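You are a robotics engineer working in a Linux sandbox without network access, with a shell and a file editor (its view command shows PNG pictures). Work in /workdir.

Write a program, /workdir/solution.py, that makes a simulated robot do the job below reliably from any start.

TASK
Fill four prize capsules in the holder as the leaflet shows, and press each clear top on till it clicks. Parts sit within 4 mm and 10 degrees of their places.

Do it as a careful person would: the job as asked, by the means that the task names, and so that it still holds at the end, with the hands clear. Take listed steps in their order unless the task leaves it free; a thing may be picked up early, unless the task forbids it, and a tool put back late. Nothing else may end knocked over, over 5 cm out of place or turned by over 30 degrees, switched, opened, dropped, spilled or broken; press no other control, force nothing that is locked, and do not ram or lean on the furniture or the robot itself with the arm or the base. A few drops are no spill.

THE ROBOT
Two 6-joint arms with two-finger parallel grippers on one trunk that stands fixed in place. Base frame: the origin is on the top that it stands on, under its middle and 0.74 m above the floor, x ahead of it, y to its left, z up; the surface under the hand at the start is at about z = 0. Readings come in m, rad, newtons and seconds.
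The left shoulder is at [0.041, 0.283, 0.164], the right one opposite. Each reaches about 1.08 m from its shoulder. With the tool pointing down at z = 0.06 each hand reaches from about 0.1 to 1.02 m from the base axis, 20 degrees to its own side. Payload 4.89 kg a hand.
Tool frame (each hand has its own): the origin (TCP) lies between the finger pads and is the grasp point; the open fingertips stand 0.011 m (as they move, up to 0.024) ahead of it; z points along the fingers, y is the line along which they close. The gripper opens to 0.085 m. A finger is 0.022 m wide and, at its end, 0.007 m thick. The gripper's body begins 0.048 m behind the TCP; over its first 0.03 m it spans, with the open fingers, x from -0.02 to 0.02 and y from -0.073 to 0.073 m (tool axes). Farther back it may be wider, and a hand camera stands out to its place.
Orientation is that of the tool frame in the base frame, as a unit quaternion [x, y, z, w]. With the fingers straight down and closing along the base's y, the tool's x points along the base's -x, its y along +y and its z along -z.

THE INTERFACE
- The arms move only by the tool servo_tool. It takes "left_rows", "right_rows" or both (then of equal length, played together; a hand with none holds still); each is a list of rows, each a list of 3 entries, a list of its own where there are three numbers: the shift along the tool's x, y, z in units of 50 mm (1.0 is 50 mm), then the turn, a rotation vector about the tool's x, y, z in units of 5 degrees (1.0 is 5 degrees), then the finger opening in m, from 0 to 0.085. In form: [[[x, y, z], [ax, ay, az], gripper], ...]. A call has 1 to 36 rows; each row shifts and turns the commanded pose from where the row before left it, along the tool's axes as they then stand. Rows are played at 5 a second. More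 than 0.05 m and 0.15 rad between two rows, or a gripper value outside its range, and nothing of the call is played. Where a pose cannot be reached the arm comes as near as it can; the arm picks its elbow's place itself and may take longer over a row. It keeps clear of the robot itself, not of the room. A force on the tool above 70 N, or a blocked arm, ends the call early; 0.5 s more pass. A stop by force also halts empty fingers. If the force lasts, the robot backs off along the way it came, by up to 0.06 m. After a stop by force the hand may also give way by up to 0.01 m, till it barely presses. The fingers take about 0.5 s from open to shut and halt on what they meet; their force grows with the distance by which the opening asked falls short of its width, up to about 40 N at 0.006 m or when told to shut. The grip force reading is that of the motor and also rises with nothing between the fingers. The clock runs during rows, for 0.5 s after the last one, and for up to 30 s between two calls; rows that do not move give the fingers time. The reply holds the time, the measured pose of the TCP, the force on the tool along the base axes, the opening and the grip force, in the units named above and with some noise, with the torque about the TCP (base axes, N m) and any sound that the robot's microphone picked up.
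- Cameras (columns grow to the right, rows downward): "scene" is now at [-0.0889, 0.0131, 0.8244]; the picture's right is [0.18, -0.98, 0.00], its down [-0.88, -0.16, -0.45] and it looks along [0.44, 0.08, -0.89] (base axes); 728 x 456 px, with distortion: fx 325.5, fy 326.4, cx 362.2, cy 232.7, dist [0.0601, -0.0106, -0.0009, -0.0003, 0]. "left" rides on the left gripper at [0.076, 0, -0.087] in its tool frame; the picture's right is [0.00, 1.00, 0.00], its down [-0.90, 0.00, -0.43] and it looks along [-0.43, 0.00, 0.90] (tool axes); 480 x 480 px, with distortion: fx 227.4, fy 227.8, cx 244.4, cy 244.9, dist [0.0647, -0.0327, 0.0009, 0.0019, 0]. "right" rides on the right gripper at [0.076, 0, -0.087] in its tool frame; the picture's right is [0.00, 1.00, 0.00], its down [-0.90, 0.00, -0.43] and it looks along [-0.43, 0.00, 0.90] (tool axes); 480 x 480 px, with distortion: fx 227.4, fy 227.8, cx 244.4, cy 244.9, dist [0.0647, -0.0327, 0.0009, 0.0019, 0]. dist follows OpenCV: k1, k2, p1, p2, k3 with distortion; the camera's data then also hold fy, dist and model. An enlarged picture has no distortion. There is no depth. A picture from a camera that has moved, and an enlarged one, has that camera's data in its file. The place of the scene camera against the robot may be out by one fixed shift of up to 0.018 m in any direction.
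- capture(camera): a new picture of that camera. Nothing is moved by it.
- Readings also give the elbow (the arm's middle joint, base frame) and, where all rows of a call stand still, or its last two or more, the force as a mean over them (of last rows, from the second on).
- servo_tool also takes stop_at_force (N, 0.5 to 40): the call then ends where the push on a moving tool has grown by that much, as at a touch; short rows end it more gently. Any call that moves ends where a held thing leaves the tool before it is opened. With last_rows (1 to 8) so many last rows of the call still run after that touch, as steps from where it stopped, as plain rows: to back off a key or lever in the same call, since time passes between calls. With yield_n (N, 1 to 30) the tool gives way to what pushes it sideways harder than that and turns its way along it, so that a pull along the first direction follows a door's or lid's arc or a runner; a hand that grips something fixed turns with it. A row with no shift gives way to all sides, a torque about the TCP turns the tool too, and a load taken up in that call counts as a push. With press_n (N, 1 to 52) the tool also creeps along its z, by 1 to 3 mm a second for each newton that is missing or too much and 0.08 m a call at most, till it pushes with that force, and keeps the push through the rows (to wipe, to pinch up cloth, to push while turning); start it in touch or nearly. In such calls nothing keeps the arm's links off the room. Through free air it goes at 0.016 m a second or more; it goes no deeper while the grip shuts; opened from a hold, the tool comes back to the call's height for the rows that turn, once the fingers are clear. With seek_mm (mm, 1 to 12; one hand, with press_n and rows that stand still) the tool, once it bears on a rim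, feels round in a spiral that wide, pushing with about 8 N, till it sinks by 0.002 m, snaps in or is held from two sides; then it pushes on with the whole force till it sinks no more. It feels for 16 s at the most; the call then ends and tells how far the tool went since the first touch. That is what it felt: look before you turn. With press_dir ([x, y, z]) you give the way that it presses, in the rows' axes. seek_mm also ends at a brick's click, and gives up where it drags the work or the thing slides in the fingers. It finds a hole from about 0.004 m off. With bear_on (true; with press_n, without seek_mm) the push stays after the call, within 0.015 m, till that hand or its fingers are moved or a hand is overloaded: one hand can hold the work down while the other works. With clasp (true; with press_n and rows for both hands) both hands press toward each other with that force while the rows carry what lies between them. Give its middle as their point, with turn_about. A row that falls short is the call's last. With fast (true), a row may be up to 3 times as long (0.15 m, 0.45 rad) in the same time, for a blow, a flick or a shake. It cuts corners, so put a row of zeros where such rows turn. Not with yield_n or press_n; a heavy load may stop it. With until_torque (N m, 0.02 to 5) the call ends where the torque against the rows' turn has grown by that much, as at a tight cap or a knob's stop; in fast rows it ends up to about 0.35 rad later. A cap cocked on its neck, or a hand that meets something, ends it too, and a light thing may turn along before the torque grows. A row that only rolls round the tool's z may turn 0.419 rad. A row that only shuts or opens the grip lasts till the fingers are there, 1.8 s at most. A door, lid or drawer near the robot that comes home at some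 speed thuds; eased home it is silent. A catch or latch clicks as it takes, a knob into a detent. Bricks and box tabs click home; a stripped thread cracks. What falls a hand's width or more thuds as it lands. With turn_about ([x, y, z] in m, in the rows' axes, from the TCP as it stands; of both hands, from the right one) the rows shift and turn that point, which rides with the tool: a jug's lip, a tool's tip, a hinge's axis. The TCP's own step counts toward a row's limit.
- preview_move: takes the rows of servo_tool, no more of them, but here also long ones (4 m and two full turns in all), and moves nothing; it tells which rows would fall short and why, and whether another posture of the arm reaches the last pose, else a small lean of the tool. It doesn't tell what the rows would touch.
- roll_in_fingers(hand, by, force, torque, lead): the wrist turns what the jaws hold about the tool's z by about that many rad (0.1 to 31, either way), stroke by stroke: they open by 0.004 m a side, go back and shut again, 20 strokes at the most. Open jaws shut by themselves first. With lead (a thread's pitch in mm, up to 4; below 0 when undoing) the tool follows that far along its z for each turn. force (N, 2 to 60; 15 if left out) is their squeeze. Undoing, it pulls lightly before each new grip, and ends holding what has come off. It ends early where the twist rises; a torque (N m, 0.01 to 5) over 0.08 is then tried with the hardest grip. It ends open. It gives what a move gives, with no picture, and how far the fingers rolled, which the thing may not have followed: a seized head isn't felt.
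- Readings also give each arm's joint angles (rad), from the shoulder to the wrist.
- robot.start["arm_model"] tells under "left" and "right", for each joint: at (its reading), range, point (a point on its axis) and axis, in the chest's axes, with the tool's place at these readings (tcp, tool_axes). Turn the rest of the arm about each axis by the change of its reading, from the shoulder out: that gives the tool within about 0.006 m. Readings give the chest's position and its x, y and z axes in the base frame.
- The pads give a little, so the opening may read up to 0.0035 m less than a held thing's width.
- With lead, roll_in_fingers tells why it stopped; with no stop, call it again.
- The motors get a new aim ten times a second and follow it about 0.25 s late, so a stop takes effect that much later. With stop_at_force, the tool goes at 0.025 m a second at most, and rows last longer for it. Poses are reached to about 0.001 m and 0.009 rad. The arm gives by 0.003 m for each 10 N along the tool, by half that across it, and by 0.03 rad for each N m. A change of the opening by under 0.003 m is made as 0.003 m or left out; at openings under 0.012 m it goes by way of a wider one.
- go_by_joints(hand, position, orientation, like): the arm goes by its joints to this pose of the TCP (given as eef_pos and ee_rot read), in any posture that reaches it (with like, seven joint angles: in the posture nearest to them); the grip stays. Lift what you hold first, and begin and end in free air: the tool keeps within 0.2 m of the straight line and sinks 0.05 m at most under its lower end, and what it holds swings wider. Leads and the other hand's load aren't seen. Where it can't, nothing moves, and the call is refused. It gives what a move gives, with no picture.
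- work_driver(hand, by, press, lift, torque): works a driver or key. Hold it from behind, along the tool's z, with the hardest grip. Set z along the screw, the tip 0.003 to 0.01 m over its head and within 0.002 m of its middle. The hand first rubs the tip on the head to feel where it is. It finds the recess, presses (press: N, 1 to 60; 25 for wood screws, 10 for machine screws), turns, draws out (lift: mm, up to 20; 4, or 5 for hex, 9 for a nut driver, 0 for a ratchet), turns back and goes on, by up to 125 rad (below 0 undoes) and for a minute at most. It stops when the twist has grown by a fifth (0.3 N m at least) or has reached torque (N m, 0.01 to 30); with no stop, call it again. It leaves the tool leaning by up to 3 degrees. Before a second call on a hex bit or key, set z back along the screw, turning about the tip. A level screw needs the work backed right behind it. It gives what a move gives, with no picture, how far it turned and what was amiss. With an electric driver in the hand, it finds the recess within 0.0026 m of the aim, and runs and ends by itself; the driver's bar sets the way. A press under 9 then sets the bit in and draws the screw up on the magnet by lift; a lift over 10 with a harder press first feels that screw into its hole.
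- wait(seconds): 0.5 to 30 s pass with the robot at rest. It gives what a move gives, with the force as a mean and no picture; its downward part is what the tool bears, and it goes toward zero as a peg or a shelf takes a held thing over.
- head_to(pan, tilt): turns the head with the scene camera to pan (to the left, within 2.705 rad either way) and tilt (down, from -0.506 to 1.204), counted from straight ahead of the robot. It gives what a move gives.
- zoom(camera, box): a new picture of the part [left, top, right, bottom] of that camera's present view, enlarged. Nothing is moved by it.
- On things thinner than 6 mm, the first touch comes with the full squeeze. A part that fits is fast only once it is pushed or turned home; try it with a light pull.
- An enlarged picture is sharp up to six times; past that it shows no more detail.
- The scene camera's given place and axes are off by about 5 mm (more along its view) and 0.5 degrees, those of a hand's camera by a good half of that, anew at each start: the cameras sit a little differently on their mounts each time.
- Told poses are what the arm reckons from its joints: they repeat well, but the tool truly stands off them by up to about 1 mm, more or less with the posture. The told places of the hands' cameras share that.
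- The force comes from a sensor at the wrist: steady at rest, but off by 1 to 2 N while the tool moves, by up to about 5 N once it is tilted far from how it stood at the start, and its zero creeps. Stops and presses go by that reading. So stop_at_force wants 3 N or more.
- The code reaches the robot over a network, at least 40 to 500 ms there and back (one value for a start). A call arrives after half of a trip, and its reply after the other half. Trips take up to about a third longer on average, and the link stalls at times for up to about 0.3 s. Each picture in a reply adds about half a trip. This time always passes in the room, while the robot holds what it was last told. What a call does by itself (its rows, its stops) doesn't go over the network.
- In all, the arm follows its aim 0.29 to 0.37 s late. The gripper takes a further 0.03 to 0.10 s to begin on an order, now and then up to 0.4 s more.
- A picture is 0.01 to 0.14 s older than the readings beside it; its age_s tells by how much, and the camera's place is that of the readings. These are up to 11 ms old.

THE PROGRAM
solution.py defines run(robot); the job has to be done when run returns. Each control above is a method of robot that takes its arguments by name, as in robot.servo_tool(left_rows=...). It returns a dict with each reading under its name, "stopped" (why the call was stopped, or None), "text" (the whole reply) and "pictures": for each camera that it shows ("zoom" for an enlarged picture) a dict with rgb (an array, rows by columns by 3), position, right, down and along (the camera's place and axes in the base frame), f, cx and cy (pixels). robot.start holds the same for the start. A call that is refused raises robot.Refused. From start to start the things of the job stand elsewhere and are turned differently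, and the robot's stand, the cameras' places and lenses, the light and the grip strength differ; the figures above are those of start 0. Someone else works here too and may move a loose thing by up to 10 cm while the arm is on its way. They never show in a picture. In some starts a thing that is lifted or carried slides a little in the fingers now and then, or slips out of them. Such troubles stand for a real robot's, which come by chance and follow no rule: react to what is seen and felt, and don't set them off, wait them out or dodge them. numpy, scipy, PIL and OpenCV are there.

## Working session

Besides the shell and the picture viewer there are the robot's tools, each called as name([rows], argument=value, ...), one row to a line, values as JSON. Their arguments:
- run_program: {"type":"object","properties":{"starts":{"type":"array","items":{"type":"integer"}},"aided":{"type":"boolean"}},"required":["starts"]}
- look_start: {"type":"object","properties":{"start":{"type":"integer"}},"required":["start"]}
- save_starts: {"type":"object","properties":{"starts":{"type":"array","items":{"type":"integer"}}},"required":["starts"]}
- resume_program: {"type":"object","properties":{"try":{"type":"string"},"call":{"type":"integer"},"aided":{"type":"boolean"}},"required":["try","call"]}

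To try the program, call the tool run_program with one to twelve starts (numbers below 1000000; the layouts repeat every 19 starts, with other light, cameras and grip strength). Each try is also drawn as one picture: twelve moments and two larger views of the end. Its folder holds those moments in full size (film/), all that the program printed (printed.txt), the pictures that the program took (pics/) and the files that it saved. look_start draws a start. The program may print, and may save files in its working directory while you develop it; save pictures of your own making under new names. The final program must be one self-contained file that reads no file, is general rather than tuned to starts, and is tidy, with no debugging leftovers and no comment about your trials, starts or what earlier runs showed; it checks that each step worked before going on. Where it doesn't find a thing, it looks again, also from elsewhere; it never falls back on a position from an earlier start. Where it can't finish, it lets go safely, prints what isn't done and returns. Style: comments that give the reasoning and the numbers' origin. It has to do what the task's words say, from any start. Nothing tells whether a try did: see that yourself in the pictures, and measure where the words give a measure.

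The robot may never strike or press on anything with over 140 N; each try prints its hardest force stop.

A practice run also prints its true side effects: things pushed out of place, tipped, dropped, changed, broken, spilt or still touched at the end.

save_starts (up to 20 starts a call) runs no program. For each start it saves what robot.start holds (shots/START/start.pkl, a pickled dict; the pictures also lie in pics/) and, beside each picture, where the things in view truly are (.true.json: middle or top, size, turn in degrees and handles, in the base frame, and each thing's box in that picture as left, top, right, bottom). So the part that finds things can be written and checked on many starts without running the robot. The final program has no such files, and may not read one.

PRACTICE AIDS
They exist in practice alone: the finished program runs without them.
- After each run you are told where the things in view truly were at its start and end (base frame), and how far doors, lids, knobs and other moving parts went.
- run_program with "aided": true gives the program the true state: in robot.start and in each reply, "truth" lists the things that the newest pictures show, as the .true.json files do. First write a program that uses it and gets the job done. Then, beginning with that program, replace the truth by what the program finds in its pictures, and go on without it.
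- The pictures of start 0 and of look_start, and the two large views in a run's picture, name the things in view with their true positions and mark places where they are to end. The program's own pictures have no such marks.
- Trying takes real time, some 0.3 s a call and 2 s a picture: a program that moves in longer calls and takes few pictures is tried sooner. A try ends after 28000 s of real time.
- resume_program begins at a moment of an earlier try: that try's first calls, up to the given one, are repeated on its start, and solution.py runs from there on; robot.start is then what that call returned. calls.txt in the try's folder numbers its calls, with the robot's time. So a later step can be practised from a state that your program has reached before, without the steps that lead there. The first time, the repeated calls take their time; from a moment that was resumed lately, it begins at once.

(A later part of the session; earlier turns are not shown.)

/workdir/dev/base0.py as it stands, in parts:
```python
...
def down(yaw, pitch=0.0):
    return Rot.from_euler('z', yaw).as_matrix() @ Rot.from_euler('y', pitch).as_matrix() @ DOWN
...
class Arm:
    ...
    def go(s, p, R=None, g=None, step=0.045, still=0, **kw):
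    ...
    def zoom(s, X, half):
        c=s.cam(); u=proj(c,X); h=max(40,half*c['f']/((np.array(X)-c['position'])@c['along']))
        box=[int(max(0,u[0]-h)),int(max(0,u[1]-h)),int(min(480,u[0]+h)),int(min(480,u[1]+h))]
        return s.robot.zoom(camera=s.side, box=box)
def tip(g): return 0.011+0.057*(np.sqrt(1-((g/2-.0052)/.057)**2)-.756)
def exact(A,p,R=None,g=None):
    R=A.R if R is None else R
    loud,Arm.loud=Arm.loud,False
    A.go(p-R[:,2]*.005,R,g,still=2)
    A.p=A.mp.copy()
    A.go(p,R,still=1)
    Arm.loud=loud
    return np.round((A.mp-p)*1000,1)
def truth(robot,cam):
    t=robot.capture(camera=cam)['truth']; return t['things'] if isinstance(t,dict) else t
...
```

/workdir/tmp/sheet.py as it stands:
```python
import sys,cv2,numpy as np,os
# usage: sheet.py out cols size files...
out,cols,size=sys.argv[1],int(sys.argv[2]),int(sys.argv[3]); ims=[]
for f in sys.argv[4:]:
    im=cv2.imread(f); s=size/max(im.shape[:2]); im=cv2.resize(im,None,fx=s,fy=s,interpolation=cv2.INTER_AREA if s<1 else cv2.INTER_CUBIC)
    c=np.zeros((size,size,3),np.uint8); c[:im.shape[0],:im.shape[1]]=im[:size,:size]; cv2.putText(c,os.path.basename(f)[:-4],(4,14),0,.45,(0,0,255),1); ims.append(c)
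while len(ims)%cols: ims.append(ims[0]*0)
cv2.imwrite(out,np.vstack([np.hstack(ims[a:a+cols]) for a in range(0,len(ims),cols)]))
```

```bash
cd /workdir; cat runs/010_start0/printed.txt | cut -c1-200 | head -75
```

```text
heart 0.005 0.008 [-0.2 -0.5  0.2] 0.0211 moved [-11. -25.] 48.0 90
heart 0.005 0.008 [ 0.5 -0.3  0.3] 0.0185 moved [0. 0.] 0.0 90
heart 0.005 0.008 [ 0.5  0.7 -0.4] 0.0185 moved [0. 0.] 0.0 90
heart 0.005 0.03 [ 0.4 -0.1 -0.3] 0.0185 moved [0. 0.] 0.0 90
heart 0.005 0.03 [-0.1  0.8 -0.1] 0.0185 moved [0. 0.] 0.0 90
heart 0.005 0.03 [ 0.2  0.4 -0.5] 0.0185 moved [0. 0.] 0.0 90
heart 0.0035 0.03 [ 0.3 -0.5 -0.2] 0.0185 moved [0. 0.] 0.0 90
heart 0.0035 0.03 [ 0.3 -0.4  0. ] 0.0185 moved [0. 0.] 0.0 90
heart 0.0035 0.03 [-0.9  0.7  0.1] 0.0185 moved [0. 0.] 0.0 90
star 0.005 0.008 [ 0.2 -0.5 -0.9] 0.0215 moved [ -7. -12.] 2.0 0
star 0.005 0.008 [ 0.7 -0.5 -0.5] 0.0221 moved [-3. -5.] 4.0 90
star 0.005 0.008 [ 0.2 -0.2  0.6] 0.0175 moved [0. 0.] 0.0 90
star 0.005 0.03 [ 0.3 -0.3  0.2] 0.0175 moved [0. 0.] 0.0 90
star 0.005 0.03 [ 0.2 -0.4 -0.1] 0.0175 moved [0. 0.] 0.0 90
star 0.005 0.03 [-0.3  0.4  0.1] 0.0182 moved [0. 0.] 0.0 90
star 0.0035 0.03 [-0.2 -0.4  0.1] 0.0182 moved [0. 0.] 0.0 90
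star 0.0035 0.03 [ 0.4 -0.3  0.2] 0.0182 moved [0. 0.] 0.0 90
star 0.0035 0.03 [ 0.1 -0.1 -0.2] 0.0182 moved [0. 0.] 0.0 90
dice 0.005 0.008 [-0.1  0.  -0.2] 0.0182 moved [0. 1.] 0.0 0
dice 0.005 0.008 [-0.8 -0.1 -0.3] 0.0182 moved [-1.  0.] 0.0 0
dice 0.005 0.008 [ 0.2  0.  -0.2] 0.0182 moved [0. 0.] 0.0 0
dice 0.005 0.03 [0.1 0.  0.5] 0.0182 moved [0. 0.] 0.0 0
dice 0.005 0.03 [0.3 0.  0.2] 0.0182 moved [0. 0.] 0.0 0
dice 0.005 0.03 [ 0.4 -0.5  0.6] 0.0182 moved [-1.  0.] 0.0 0
dice 0.0035 0.03 [-0.2 -0.4  0.3] 0.0182 moved [0. 0.] 0.0 0
dice 0.0035 0.03 [ 0.4 -0.4  0.3] 0.0182 moved [0. 0.] 0.0 0
dice 0.0035 0.03 [ 0.2 -0.1  0.3] 0.0182 moved [0. 0.] 0.0 0
left go [0.251 0.148 0.1  ] -> [0.2508 0.1482 0.0998] rot err [-0.006  0.     0.002] F [-0.2, -0.1, 0.6] gap 0.066 0.0 None t 264.3
left go [0.251 0.148 0.034] -> [0.2512 0.148  0.034 ] rot err [ 0.    -0.002  0.002] F [0.4, 0.3, 0.6] gap 0.0502 17.3 None t 268.8
left go [0.251 0.148 0.1  ] -> [0.2514 0.1484 0.1002] rot err [0.    0.    0.002] F [0.1, -0.4, -0.1] gap 0.0502 17.9 None t 269.8
left go [ 0.1985 -0.0415  0.1   ] -> [ 0.1987 -0.0414  0.0992] rot err [ 0.    -0.002  0.002] F [0.3, 0.7, 0.2] gap 0.0502 17.9 None t 271.5
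[0.3 0.4 0.6]
left go [ 0.1985 -0.0415  0.0425] -> [ 0.1988 -0.0411  0.0431] rot err [0.    0.    0.002] F [-0.2, 0.0, 1.1] gap 0.0601 0.0 None t 275.8
left go [ 0.1985 -0.0415  0.1   ] -> [ 0.1985 -0.0413  0.1003] rot err [ 0.002 -0.002  0.002] F [0.5, 0.4, -0.2] gap 0.0601 0.3 None t 276.8
   TRUTH capsule cup [0.198, -0.042, 0.022] -158.0 0 [0.008, 0.036]
left go [0.35 0.42 0.33] -> [0.3494 0.4202 0.3308] rot err [ 0.004 -0.002  0.002] F [0.2, 0.0, 0.0] gap 0.0601 0.0 None t 280.0
right go [ 0.285 -0.274  0.1  ] -> [ 0.2853 -0.2735  0.1002] rot err [0.002 0.    0.   ] F [-0.4, -0.2, -0.1] gap 0.066 0.1 None t 282.1
right go [ 0.285  -0.274   0.0232] -> [ 0.2848 -0.2747  0.0237] rot err [-0.002  0.     0.   ] F [-1.6, -0.4, 4.2] gap 0.0508 19.0 None t 286.5
right go [ 0.285 -0.274  0.11 ] -> [ 0.2844 -0.274   0.1105] rot err [-0.002  0.     0.   ] F [0.0, 0.1, -1.0] gap 0.0508 18.7 None t 287.6
right go [ 0.1985 -0.0415  0.11  ] -> [ 0.1973 -0.0418  0.1105] rot err [-0.002 -0.002  0.   ] F [0.0, -0.4, -0.6] gap 0.0508 18.4 None t 289.5
[0.5 0.3 0.2]
right go [ 0.1985 -0.0415  0.0432] -> [ 0.1985 -0.0413  0.0551] rot err [-0.002  0.     0.   ] F [-0.1, 0.1, -0.3] gap 0.0508 18.4 stopped in row 7 (right hand): the force on the tool changed by as mu
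   TEXT ["stopped in row 7 (right hand): the force on the tool changed by as much as was asked; the commanded pose now lies on the row's line, as far along as the tool got"]
   TRUTH capsule cup [0.198, -0.042, 0.022] -158.0 1 [0.008, 0.037]
   TRUTH capsule top [0.199, -0.041, 0.045] 176.0 1 [0.031, 0.059]
right go [ 0.1985 -0.0413  0.0551] -> [ 0.1986 -0.0413  0.055 ] rot err [0. 0. 0.] F [0.0, 0.3, -0.1] gap 0.064 0.2 None t 295.6
right go [ 0.1985 -0.0415  0.1   ] -> [ 0.1985 -0.0413  0.0999] rot err [-0.    -0.002 -0.   ] F [0.1, -0.1, -0.8] gap 0.064 0.0 None t 296.5
   TRUTH capsule cup [0.198, -0.042, 0.022] -158.0 0 [0.008, 0.036]
   TRUTH capsule top [0.198, -0.041, 0.045] 176.0 0 [0.031, 0.058]
right go [ 0.1985 -0.0415  0.1   ] -> [ 0.1986 -0.0411  0.0998] rot err [0. 0. 0.] F [0.0, -0.1, -0.7] gap 0.0 32.0 None t 298.5
[ 0.1  0.1 -0.7]
right go [ 0.1985 -0.0415  0.07  ] -> [ 0.1989 -0.0411  0.0821] rot err [0. 0. 0.] F [-0.2, 0.1, 0.5] gap 0.0 32.1 stopped in row 5 (right hand): the force on the tool changed by as much as was asked;
   TEXT ["stopped in row 5 (right hand): the force on the tool changed by as much as was asked; the commanded pose now lies on the row's line, as far along as the tool got"]
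right go [ 0.1989 -0.0411  0.0821] -> [ 0.1992 -0.0409  0.0818] rot err [-0.    -0.002 -0.   ] F [-1.1, -1.3, 10.4] gap 0.0 29.7 None t 304.6
   TEXT []
   TRUTH capsule cup [0.198, -0.042, 0.022] -158.0 0 [0.008, 0.036]
   TRUTH capsule top [0.198, -0.041, 0.045] 177.0 0 [0.031, 0.058]
right go [ 0.1989 -0.0411  0.0821] -> [ 0.1992 -0.041   0.0818] rot err [-0.    -0.002 -0.   ] F [-0.8, -0.2, 12.9] gap 0.0 29.6 None t 306.7
   TEXT []
   TRUTH capsule cup [0.198, -0.042, 0.022] -158.0 0 [0.008, 0.036]
   TRUTH capsule top [0.198, -0.041, 0.045] 177.0 0 [0.031, 0.058]
right go [ 0.1989 -0.0411  0.0821] -> [ 0.1991 -0.0413  0.0807] rot err [ 0.002 -0.002 -0.   ] F [-2.5, -4.6, 20.0] gap 0.0 29.5 None t 308.9
   TEXT ['heard: snap']
   TRUTH capsule cup [0.198, -0.042, 0.022] -158.0 0 [0.008, 0.036]
   TRUTH capsule top [0.198, -0.042, 0.044] 177.0 0 [0.03, 0.057]
right go [ 0.1989 -0.0411  0.0821] -> [ 0.199  -0.0413  0.0806] rot err [ 0.    -0.004 -0.   ] F [-1.1, -4.6, 24.6] gap 0.0 29.5 None t 311.0
   TEXT []
   TRUTH capsule cup [0.198, -0.042, 0.022] -158.0 0 [0.008, 0.036]
   TRUTH capsule top [0.198, -0.042, 0.044] 177.0 0 [0.03, 0.057]
right go [ 0.1989 -0.0411  0.0821] -> [ 0.199  -0.0413  0.0806] rot err [ 0.002 -0.004 -0.   ] F [-1.4, -5.0, 29.0] gap 0.0 29.6 None t 313.2
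   TEXT []
   TRUTH capsule cup [0.198, -0.042, 0.022] -158.0 0 [0.008, 0.036]
   TRUTH capsule top [0.198, -0.042, 0.044] 177.0 0 [0.03, 0.057]
right go [ 0.1989 -0.0411  0.0821] -> [ 0.199  -0.0412  0.0806] rot err [ 0.002 -0.004 -0.   ] F [-2.9, -7.2, 35.9] gap 0.0 30.5 None t 315.4
   TEXT []
```

```bash
cd /workdir; cat dev/base0.py > solution.py; cat >> solution.py <<'EOF'
def run(robot):
    L=Arm(robot,'left'); R=Arm(robot,'right'); Arm.loud=False
    L.go([0.35,0.42,0.33],down(0)); R.go([0.35,-0.42,0.33],down(0))
    Z=np.array([0,0,1.])
    import os
    k0=int(round(robot.start['pictures']['scene']['f']*10))
    A=R
    for name,c,w,h in (('heart',[.346,-.197,0],.021,.015),('star',[.296,-.173,0],.0215,.015)):
        c=np.array(c); A.go(c+Z*.1,down(0),g=.04)
        def get():
            t=[t for t in truth(robot,A.side) if name in t['name']][0]; return np.array(t['centre'])*[1,1,0],t['yaw'],t['tilt']
        c,yaw,tilt=get()
        for k,(depth,dg,drop) in enumerate([(.005,.008,.0005),(.005,.008,.004)]+[(.013,.0006,.024)]*2+[(.005,.0006,.0155)]*2+[(.013,.008,.024)]*2+[(.005,.008,.0155)]):
            y=np.radians((yaw+90)%180-90); z=h-depth+tip(w)
            A.go(c+Z*.06,down(y),g=.036); e=exact(A,c+Z*z); A.go(A.p,g=w-.003,still=3); gap=A.gap
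            A.go(c+Z*(z+drop),still=1)
            if k in (0,2,4): A.zoom(A.mp+Z*-.024,.022)
            A.go(A.p,g=gap+dg,still=4); g2=A.gap; gf=A.r['right_grip_force']
            if k in (0,2,4): A.zoom(A.mp+Z*-.024,.022)
            A.go(A.p,g=gap+.008,still=2); A.go(c+Z*.07)
            c2,y2,t2=get(); print(name,depth,dg,drop,e,gap,g2,gf,'moved',np.round((c2-c)[:2]*1e3),(y2-yaw+180)%360-180,t2); c,yaw=c2,y2
            if t2>5: break
EOF
```

```text
(no output)
```

run_program(starts=[0], aided=true)

```text
start 0: the program ran to its end; ended at 82 s after 77 calls; force stops 0; side effects: none; picture: runs/011_start0/film.png
truly, at the start (base frame, m): capsule cup middle [0.014, 0.16, 0.014], turned 38.0 degrees; dice prize middle [0.258, 0.254, 0.009], turned 103.0 degrees; capsule cup middle [0.251, 0.148, 0.014], turned -159.0 degrees; heart prize middle [0.346, -0.197, 0.008], turned 144.0 degrees; capsule cup middle [0.326, 0.294, 0.014], turned -175.0 degrees; flower prize middle [0.159, 0.264, 0.008], turned 149.0 degrees; capsule cup middle [0.368, 0.214, 0.014], turned -165.0 degrees; star prize middle [0.296, -0.173, 0.008], turned 168.0 degrees; capsule top middle [0.363, 0.094, 0.014], turned 176.0 degrees; capsule top middle [0.149, -0.266, 0.014], turned -32.0 degrees; capsule top middle [0.216, -0.165, 0.014], turned 127.0 degrees; capsule top middle [0.285, -0.274, 0.014], turned 176.0 degrees; leaflet middle [0.525, 0.01, 0.133], turned -91.0 degrees; twine reel middle [0.57, -0.48, 0.03], turned -100.0 degrees; twine reel middle [0.57, 0.48, 0.03], turned 180.0 degrees
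truly, at the end (base frame, m): capsule cup middle [0.014, 0.16, 0.014], turned 38.0 degrees; dice prize middle [0.258, 0.254, 0.009], turned 103.0 degrees; capsule cup middle [0.251, 0.148, 0.014], turned -159.0 degrees; heart prize middle [0.386, -0.108, 0.008], turned 55.0 degrees; capsule cup middle [0.326, 0.294, 0.014], turned -175.0 degrees; flower prize middle [0.159, 0.264, 0.008], turned 149.0 degrees; capsule cup middle [0.368, 0.214, 0.014], turned -165.0 degrees; star prize middle [0.304, -0.203, 0.011], turned -157.0 degrees; capsule top middle [0.363, 0.094, 0.014], turned 176.0 degrees; capsule top middle [0.149, -0.266, 0.014], turned -32.0 degrees; capsule top middle [0.216, -0.165, 0.014], turned 127.0 degrees; capsule top middle [0.285, -0.274, 0.014], turned 176.0 degrees; leaflet middle [0.525, 0.01, 0.133], turned -91.0 degrees; twine reel middle [0.57, 0.48, 0.03], turned 180.0 degrees; case cover middle [0.342, 0.688, 0.058], turned -90.0 degrees; twine reel middle [0.57, -0.48, 0.03], turned -100.0 degrees
heart 0.005 0.008 0.0005 [ 0.1  0.9 -0.3] 0.0175 0.0257 0.1 moved [16. 62.] 2.0 0
heart 0.005 0.008 0.004 [-0.4 -0.2  0.1] 0.0211 0.029 0.0 moved [0. 0.] 2.0 0
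heart 0.013 0.0006 0.024 [-0.2  0.1 -0.2] 0.0211 0.0211 0.0 moved [24. 27.] -93.0 180
star 0.005 0.008 0.0005 [-0.1  0.6 -0. ] 0.0215 0.0297 0.1 moved [0. 1.] 0.0 0
star 0.005 0.008 0.004 [ 0.3  0.5 -0. ] 0.0215 0.0297 0.1 moved [-1. -1.] 0.0 0
star 0.013 0.0006 0.024 [ 0.1  0.3 -0.4] 0.0221 0.0228 0.1 moved [ -3. -21.] 16.0 0
star 0.013 0.0006 0.024 [ 0.5  0.2 -0.4] 0.0215 0.0221 0.2 moved [12. -9.] 19.0 48
```

```bash
cd /workdir; python3 tmp/sheet.py tmp/a.png 4 360 $(ls runs/011_start0/pics/*zoom.png)
```

```text
(no output)
```

View /workdir/tmp/a.png

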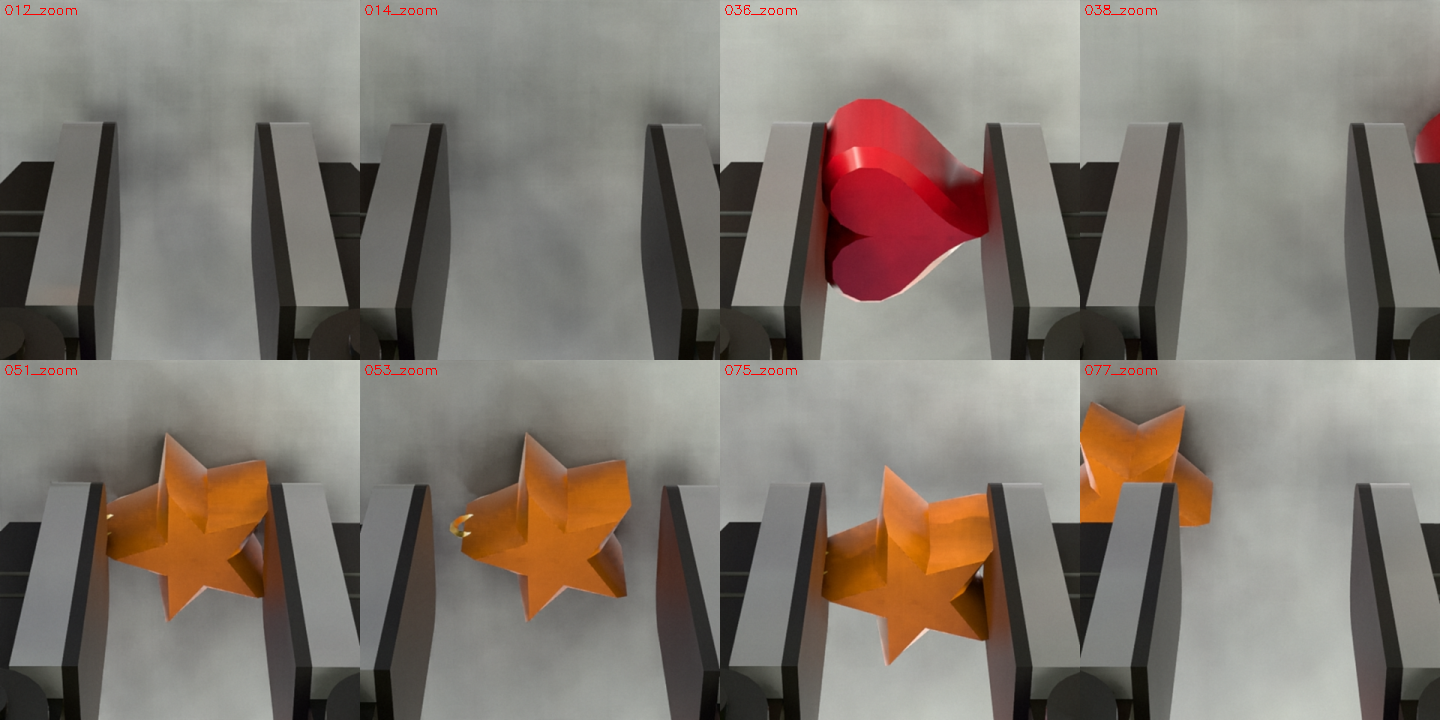

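```bash
cd /workdir; cat dev/base0.py > solution.py; cat >> solution.py <<'EOF'
def run(robot):
    L=Arm(robot,'left'); R=Arm(robot,'right'); Arm.loud=False
    L.go([0.33,0.25,0.33],down(0)); R.go([0.33,-0.25,0.33],down(0))
    Z=np.array([0,0,1.])
    import os
    try: k0=len(open('/workdir/tmp/count').read())
    except Exception as e: k0=int(round(robot.start['pictures']['scene']['f']*10)); print(e)
    try: open('/workdir/tmp/count','a').write('x')
    except Exception as e: print(e)
    cross=k0%2
    for A,name,cup in ((L,'flower',[.26,.31]),(R,'heart',[.34,.02]),(R,'star',[.35,.11])):
        def get(name,near=None):
            t=[t for t in truth(robot,A.side) if name in t['name']]
            if near is not None: t.sort(key=lambda t:np.hypot(*(np.array(t['centre'][:2])-near[:2])))
            t=t[0]; return np.array(t['centre'])*[1,1,0],t['yaw'],t['tilt'],t['foot_top_z']
        c,yaw,tilt,_=get(name)
        for k in range(2):
            y=np.radians((yaw+90*cross+90)%180-90); z=.015-.004+.0241
            A.go(c+Z*.07,down(y),g=.036); c,yaw,tilt,_=get(name)
        e=exact(A,c+Z*z); A.go(A.p,g=.018,still=3); gap=A.gap; z0=A.mp[2]
        A.go(c+Z*.09); A.go(np.r_[cup,.09]); B=get('cup',cup)[0]
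        e2=exact(A,B+Z*(.0285+.0241)); f=A.r[A.side+'_force']
        A.zoom(A.mp+Z*-.024,.03)
        A.go(A.p,g=gap+.008,still=2); A.go(B+Z*.08)
        c2,y2,t2,zz=get(name); B2=get('cup',cup)[0]; A.zoom(B+Z*.02,.03)
        print('RES',name,'cross',cross,e,e2,f,gap,'off',np.round((c2-B2)[:2]*1e3),'cup moved',np.round((B2-B)[:2]*1e3),(y2-yaw+180)%360-180,t2,zz)
        A.go([0.33,0.3 if A is L else -0.2,0.3],down(0))
        if A is L: A.go([.33,.45,.33])
EOF
: > tmp/count; chmod 666 tmp/count
```

```text
(no output)
```

run_program(starts=[8,27,46,65], aided=true)

```text
start 8: the program ran to its end; ended at 57 s after 63 calls; force stops 0; side effects: none; picture: runs/012_start8/film.png
truly, at the start (base frame, m): capsule cup middle [0.343, 0.021, 0.014], turned 48.0 degrees; dice prize middle [0.179, 0.119, 0.009], turned 175.0 degrees; capsule cup middle [0.258, 0.314, 0.014], turned -37.0 degrees; heart prize middle [0.362, -0.253, 0.008], turned 47.0 degrees; capsule cup middle [0.351, 0.114, 0.014], turned -2.0 degrees; flower prize middle [0.382, 0.223, 0.008], turned 168.0 degrees; capsule cup middle [0.269, 0.126, 0.014], turned -161.0 degrees; star prize middle [0.356, -0.146, 0.008], turned 65.0 degrees; capsule top middle [0.096, -0.003, 0.014], turned 41.0 degrees; capsule top middle [0.185, -0.408, 0.014], turned -1.0 degrees; capsule top middle [0.329, -0.403, 0.014], turned 121.0 degrees; capsule top middle [0.075, -0.177, 0.014], turned 85.0 degrees; leaflet middle [0.512, -0.094, 0.133], turned -90.0 degrees; twine reel middle [0.57, -0.53, 0.03], turned -100.0 degrees
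truly, at the end (base frame, m): capsule cup middle [0.343, 0.021, 0.014], turned 48.0 degrees; dice prize middle [0.179, 0.119, 0.009], turned 175.0 degrees; capsule cup middle [0.258, 0.314, 0.014], turned -37.0 degrees; heart prize middle [0.343, 0.023, 0.012], turned 54.0 degrees; capsule cup middle [0.351, 0.114, 0.014], turned -2.0 degrees; flower prize middle [0.384, 0.228, 0.008], turned 169.0 degrees; capsule cup middle [0.269, 0.126, 0.014], turned -161.0 degrees; star prize middle [0.356, -0.145, 0.008], turned 66.0 degrees; capsule top middle [0.096, -0.003, 0.014], turned 41.0 degrees; capsule top middle [0.185, -0.408, 0.014], turned -1.0 degrees; capsule top middle [0.329, -0.403, 0.014], turned 121.0 degrees; capsule top middle [0.075, -0.177, 0.014], turned 85.0 degrees; leaflet middle [0.512, -0.094, 0.133], turned -90.0 degrees; case cover middle [0.342, 0.638, 0.058], turned -90.0 degrees; twine reel middle [0.57, 0.43, 0.03], turned -180.0 degrees; twine reel middle [0.56, 0.54, 0.03], turned -140.0 degrees
RES flower cross 0 [-0.8  0.1  0. ] [-0.1 -0.5  2.1] [0.4, -0.2, 0.4] 0.0178 off [126. -86.] cup moved [0. 0.] 1.0 0 [0.0, 0.015]
RES heart cross 0 [ 0.5 -0.5  0.2] [-0.1  0.3  0.3] [-0.2, -0.3, -0.3] 0.0211 off [0. 2.] cup moved [0. 0.] 7.0 0 [0.004, 0.019]
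RES star cross 0 [ 0.3 -0.1  0.2] [ 0.1 -0.2 -0.1] [0.0, 0.4, 0.0] 0.0181 off [   5. -259.] cup moved [0. 0.] 1.0 0 [0.0, 0.015]

start 27: the program ran to its end; ended at 70 s after 63 calls; force stops 0; side effects: none; picture: runs/012_start27/film.png
truly, at the start (base frame, m): capsule cup middle [0.343, 0.021, 0.014], turned 48.0 degrees; dice prize middle [0.179, 0.119, 0.009], turned 175.0 degrees; capsule cup middle [0.258, 0.314, 0.014], turned -37.0 degrees; heart prize middle [0.362, -0.253, 0.008], turned 47.0 degrees; capsule cup middle [0.351, 0.114, 0.014], turned -2.0 degrees; flower prize middle [0.382, 0.223, 0.008], turned 168.0 degrees; capsule cup middle [0.269, 0.126, 0.014], turned -161.0 degrees; star prize middle [0.356, -0.146, 0.008], turned 65.0 degrees; capsule top middle [0.096, -0.003, 0.014], turned 41.0 degrees; capsule top middle [0.329, -0.403, 0.014], turned 121.0 degrees; capsule top middle [0.075, -0.177, 0.014], turned 85.0 degrees; leaflet middle [0.512, -0.094, 0.133], turned -90.0 degrees; twine reel middle [0.57, -0.53, 0.03], turned -100.0 degrees
truly, at the end (base frame, m): capsule cup middle [0.343, 0.021, 0.014], turned 48.0 degrees; dice prize middle [0.179, 0.119, 0.009], turned 175.0 degrees; capsule cup middle [0.258, 0.314, 0.014], turned -37.0 degrees; heart prize middle [0.358, -0.257, 0.008], turned 55.0 degrees; capsule cup middle [0.351, 0.114, 0.014], turned -2.0 degrees; flower prize middle [0.255, 0.315, 0.012], turned 161.0 degrees; capsule cup middle [0.269, 0.126, 0.014], turned -161.0 degrees; star prize middle [0.342, -0.222, 0.008], turned 59.0 degrees; capsule top middle [0.096, -0.003, 0.014], turned 41.0 degrees; capsule top middle [0.185, -0.408, 0.014], turned -1.0 degrees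; capsule top middle [0.329, -0.403, 0.014], turned 121.0 degrees; capsule top middle [0.075, -0.177, 0.014], turned 85.0 degrees; leaflet middle [0.512, -0.094, 0.133], turned -90.0 degrees; case cover middle [0.342, 0.638, 0.058], turned -90.0 degrees; twine reel middle [0.57, 0.43, 0.03], turned -180.0 degrees; twine reel middle [0.56, 0.54, 0.03], turned -140.0 degrees
RES flower cross 1 [-0.2 -0.4  0. ] [ 0.7 -0.2  0.9] [-0.3, -0.5, 0.2] 0.0215 off [-3.  1.] cup moved [0. 0.] -7.0 0 [0.004, 0.019]
RES heart cross 1 [0.1 0.1 0.6] [ 0.4  0.  -0.4] [-0.1, 0.0, 0.2] 0.0223 off [  15. -278.] cup moved [0. 0.] 8.0 0 [0.0, 0.015]
RES star cross 1 [-0.2 -0.6 -0.3] [ 0.9  0.2 -0.1] [0.2, 0.1, 0.6] 0.018 off [  -9. -336.] cup moved [0. 0.] -6.0 0 [0.0, 0.015]

start 46: the program ran to its end; ended at 67 s after 63 calls; force stops 0; side effects: none; picture: runs/012_start46/film.png
truly, at the start (base frame, m): capsule cup middle [0.343, 0.021, 0.014], turned 48.0 degrees; dice prize middle [0.179, 0.119, 0.009], turned 175.0 degrees; capsule cup middle [0.258, 0.314, 0.014], turned -37.0 degrees; heart prize middle [0.362, -0.253, 0.008], turned 47.0 degrees; capsule cup middle [0.351, 0.114, 0.014], turned -2.0 degrees; flower prize middle [0.382, 0.222, 0.008], turned 168.0 degrees; capsule cup middle [0.269, 0.126, 0.014], turned -161.0 degrees; star prize middle [0.356, -0.146, 0.008], turned 65.0 degrees; capsule top middle [0.096, -0.003, 0.014], turned 41.0 degrees; capsule top middle [0.329, -0.404, 0.014], turned 121.0 degrees; capsule top middle [0.075, -0.177, 0.014], turned 85.0 degrees; leaflet middle [0.512, -0.094, 0.133], turned -90.0 degrees; twine reel middle [0.57, -0.53, 0.03], turned -100.0 degrees
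truly, at the end (base frame, m): capsule cup middle [0.343, 0.021, 0.014], turned 48.0 degrees; dice prize middle [0.179, 0.119, 0.009], turned 175.0 degrees; capsule cup middle [0.258, 0.314, 0.014], turned -37.0 degrees; heart prize middle [0.364, -0.252, 0.008], turned 46.0 degrees; capsule cup middle [0.351, 0.114, 0.014], turned -2.0 degrees; flower prize middle [0.259, 0.308, 0.012], turned 176.0 degrees; capsule cup middle [0.269, 0.126, 0.014], turned -161.0 degrees; star prize middle [0.357, -0.145, 0.008], turned 64.0 degrees; capsule top middle [0.096, -0.003, 0.014], turned 41.0 degrees; capsule top middle [0.185, -0.409, 0.014], turned -1.0 degrees; capsule top middle [0.329, -0.404, 0.014], turned 121.0 degrees; capsule top middle [0.075, -0.177, 0.014], turned 85.0 degrees; leaflet middle [0.512, -0.094, 0.133], turned -90.0 degrees; case cover middle [0.342, 0.638, 0.058], turned -90.0 degrees; twine reel middle [0.57, 0.43, 0.03], turned 180.0 degrees; twine reel middle [0.56, 0.54, 0.03], turned -140.0 degrees
RES flower cross 1 [ 0.3 -0.7  0. ] [-0.1 -0.4  1.9] [0.0, -0.1, 0.3] 0.0215 off [ 1. -6.] cup moved [0. 0.] 8.0 0 [0.004, 0.019]
RES heart cross 1 [-0.6  0.5  0.5] [0.2 0.1 0.2] [0.0, 0.2, 0.0] 0.0175 off [  21. -273.] cup moved [0. 0.] -1.0 0 [0.0, 0.015]
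RES star cross 1 [0.4 0.2 0.2] [ 0.  -0.1  0.5] [0.2, -0.5, 0.2] 0.014 off [   6. -259.] cup moved [0. 0.] -1.0 0 [0.0, 0.015]

start 65: the program ran to its end; ended at 70 s after 63 calls; force stops 0; side effects: none; picture: runs/012_start65/film.png
truly, at the start (base frame, m): capsule cup middle [0.343, 0.021, 0.014], turned 48.0 degrees; dice prize middle [0.179, 0.119, 0.009], turned 175.0 degrees; capsule cup middle [0.258, 0.314, 0.014], turned -37.0 degrees; heart prize middle [0.362, -0.253, 0.008], turned 47.0 degrees; capsule cup middle [0.351, 0.114, 0.014], turned -2.0 degrees; flower prize middle [0.382, 0.223, 0.008], turned 168.0 degrees; capsule cup middle [0.269, 0.126, 0.014], turned -161.0 degrees; star prize middle [0.356, -0.146, 0.008], turned 65.0 degrees; capsule top middle [0.096, -0.003, 0.014], turned 41.0 degrees; capsule top middle [0.185, -0.408, 0.014], turned -1.0 degrees; capsule top middle [0.329, -0.403, 0.014], turned 121.0 degrees; capsule top middle [0.075, -0.177, 0.014], turned 85.0 degrees; leaflet middle [0.512, -0.094, 0.133], turned -90.0 degrees; twine reel middle [0.57, -0.53, 0.03], turned -100.0 degrees
truly, at the end (base frame, m): capsule cup middle [0.343, 0.021, 0.014], turned 48.0 degrees; dice prize middle [0.179, 0.119, 0.009], turned 175.0 degrees; capsule cup middle [0.258, 0.314, 0.014], turned -37.0 degrees; heart prize middle [0.345, 0.023, 0.012], turned 49.0 degrees; capsule cup middle [0.351, 0.114, 0.014], turned -2.0 degrees; flower prize middle [0.426, 0.252, 0.008], turned 170.0 degrees; capsule cup middle [0.269, 0.126, 0.014], turned -161.0 degrees; star prize middle [0.349, -0.142, 0.008], turned 65.0 degrees; capsule top middle [0.096, -0.003, 0.014], turned 41.0 degrees; capsule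 top middle [0.185, -0.408, 0.014], turned -1.0 degrees; capsule top middle [0.329, -0.403, 0.014], turned 121.0 degrees; capsule top middle [0.075, -0.177, 0.014], turned 85.0 degrees; leaflet middle [0.512, -0.094, 0.133], turned -90.0 degrees; case cover middle [0.342, 0.638, 0.058], turned -90.0 degrees; twine reel middle [0.57, 0.43, 0.03], turned -180.0 degrees; twine reel middle [0.56, 0.54, 0.03], turned -140.0 degrees
RES flower cross 0 [-0.3 -0.4  0. ] [ 0.  -1.4 14.9] [-0.1, 0.3, -0.4] 0.0185 off [168. -62.] cup moved [0. 0.] -1.0 0 [0.0, 0.015]
RES heart cross 0 [-0.1  0.8  0.2] [-0.3 -0.3 -0.3] [0.1, 0.1, 0.3] 0.0213 off [2. 2.] cup moved [0. 0.] 2.0 0 [0.004, 0.019]
RES star cross 0 [-0.2  0.1  0.5] [ 0.6 -0.2 -0.6] [-0.2, 0.1, 0.6] 0.0185 off [  -2. -256.] cup moved [0. 0.] 0.0 0 [0.0, 0.015]
```

```bash
cd /workdir; ls; ls dev tmp runs; cat dev/base0.py; cat dev/tools.py
```

```text
dev
pics
runs
shots
solution.py
start0
tmp
dev:
base0.py
tools.py

runs:
002_start0
003_start0
004_start0
005_start0
006_start0
007_start0
008_start0
009_start0
010_start0
011_start0
012_start27
012_start46
012_start65
012_start8

tmp:
a.png
cal0.npy
count
fitholder.py
fitprobe.py
grip.py
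leaf.png
leaf.py
mast.py
sheet.py
sheet0.png
sheet1.png
sheet2.png
sheet3.png
import numpy as np, cv2, pickle, time
from scipy.spatial.transform import Rotation as Rot, Slerp
DOWN = np.diag([-1.0, 1.0, -1.0])
def down(yaw, pitch=0.0):
    return Rot.from_euler('z', yaw).as_matrix() @ Rot.from_euler('y', pitch).as_matrix() @ DOWN
def proj(p,X):
    X=np.asarray(X,float)
    d=X-p['position']; x=d@p['right']/(d@p['along']); y=d@p['down']/(d@p['along'])
    k=p.get('dist',[0]*5); r2=x*x+y*y; g=1+k[0]*r2+k[1]*r2*r2
    xd=x*g+2*k[2]*x*y+k[3]*(r2+2*x*x); yd=y*g+k[2]*(r2+2*y*y)+2*k[3]*x*y
    return np.stack([p['f']*xd+p['cx'],p.get('fy',p['f'])*yd+p['cy']],-1)
class Arm:
    loud=True
    def __init__(s, robot, side):
        s.robot, s.side = robot, side
        s.take(robot.start); s.p, s.R = s.mp.copy(), s.mR.copy(); s.g = min(0.085, s.gap)
    def take(s, r):
        s.mp = np.array(r[s.side+'_eef_pos']); s.mR = Rot.from_quat(r[s.side+'_ee_rot']).as_matrix()
        s.gap = r[s.side+'_finger_gap']; s.r = r
    def rows(s, p, R, g, step=0.045, turn=0.14):
        p=np.array(p,float)
        rv = Rot.from_matrix(s.R.T @ R).as_rotvec()
        n = int(max(1, np.ceil(np.linalg.norm(p-s.p)/step), np.ceil(np.linalg.norm(rv)/turn)))
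        out=[]; Rk=s.R.copy()
        for k in range(n):
            out.append([list(Rk.T@(p-s.p)/n/0.05), list(np.degrees(rv/n)/5), g])
            Rk = Rk@Rot.from_rotvec(rv/n).as_matrix()
        s.p, s.R, s.g = p, R, g
        return out
    def go(s, p, R=None, g=None, step=0.045, still=0, **kw):
        R = s.R if R is None else R; g = s.g if g is None else g
        rows = s.rows(p,R,g,step) + [[[0,0,0],[0,0,0],g]]*still
        for k in range(0,len(rows),36):
            r = s.robot.servo_tool(**{s.side+'_rows': rows[k:k+36]}, **kw); s.take(r)
            if r['stopped']:
                s.p, s.R = s.mp.copy(), s.mR.copy(); break
        if s.loud: print(s.side,'go',np.round(p,4),'->',s.mp,'rot err',np.round(Rot.from_matrix(R.T@s.mR).as_rotvec(),4),'F',r[s.side+'_force'],'gap',s.gap,r[s.side+'_grip_force'],r['stopped'],'t',r['time_s'])
        return r
    def cam(s):
        p=dict(s.robot.start['pictures'][s.side]); 
        p['position']=s.mp+s.mR@[0.076,0,-0.087]; p['right']=s.mR@[0,1,0]; p['down']=s.mR@[-.902,0,-.4315]; p['along']=s.mR@[-.4315,0,.902]
        return p
    def zoom(s, X, half):
        c=s.cam(); u=proj(c,X); h=max(40,half*c['f']/((np.array(X)-c['position'])@c['along']))
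        box=[int(max(0,u[0]-h)),int(max(0,u[1]-h)),int(min(480,u[0]+h)),int(min(480,u[1]+h))]
        return s.robot.zoom(camera=s.side, box=box)
def tip(g): return 0.011+0.057*(np.sqrt(1-((g/2-.0052)/.057)**2)-.756)
def exact(A,p,R=None,g=None):
    R=A.R if R is None else R
    loud,Arm.loud=Arm.loud,False
    A.go(p-R[:,2]*.005,R,g,still=2)
    A.p=A.mp.copy()
    A.go(p,R,still=1)
    Arm.loud=loud
    return np.round((A.mp-p)*1000,1)
def truth(robot,cam):
    t=robot.capture(camera=cam)['truth']; return t['things'] if isinstance(t,dict) else t
def snd(r): 
    print('   TEXT',[l for l in r['text'].split('\n') if not l.startswith(('left_','right_','chest','head','time_s','left joints','right joints'))])
def tru(robot,cam,names):
    r=robot.capture(camera=cam); t=r['truth']; t=t['things'] if isinstance(t,dict) else t
    for a in t:
        if any(n in a['name'] for n in names) and np.hypot(a['centre'][0]-.24,a['centre'][1])<.1: print('   TRUTH',a['name'],a['centre'],a['yaw'],a['tilt'],a['foot_top_z'])
import json,glob,pickle,cv2,numpy as np
def load(f):
    p=json.load(open(f[:-4]+'.json')); p={k:(np.array(v) if isinstance(v,list) else v) for k,v in p.items()}; p['rgb']=cv2.imread(f)[...,::-1].copy(); return p
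def grid(ims,cols):
    h=max(i.shape[0] for i in ims); w=max(i.shape[1] for i in ims); out=[]
    for i in ims:
        c=np.zeros((h,w,3),np.uint8); c[:i.shape[0],:i.shape[1]]=i if i.ndim==3 else i[...,None]; out.append(c)
    while len(out)%cols: out.append(out[0]*0)
    return np.vstack([np.hstack(out[a:a+cols]) for a in range(0,len(out),cols)])
```

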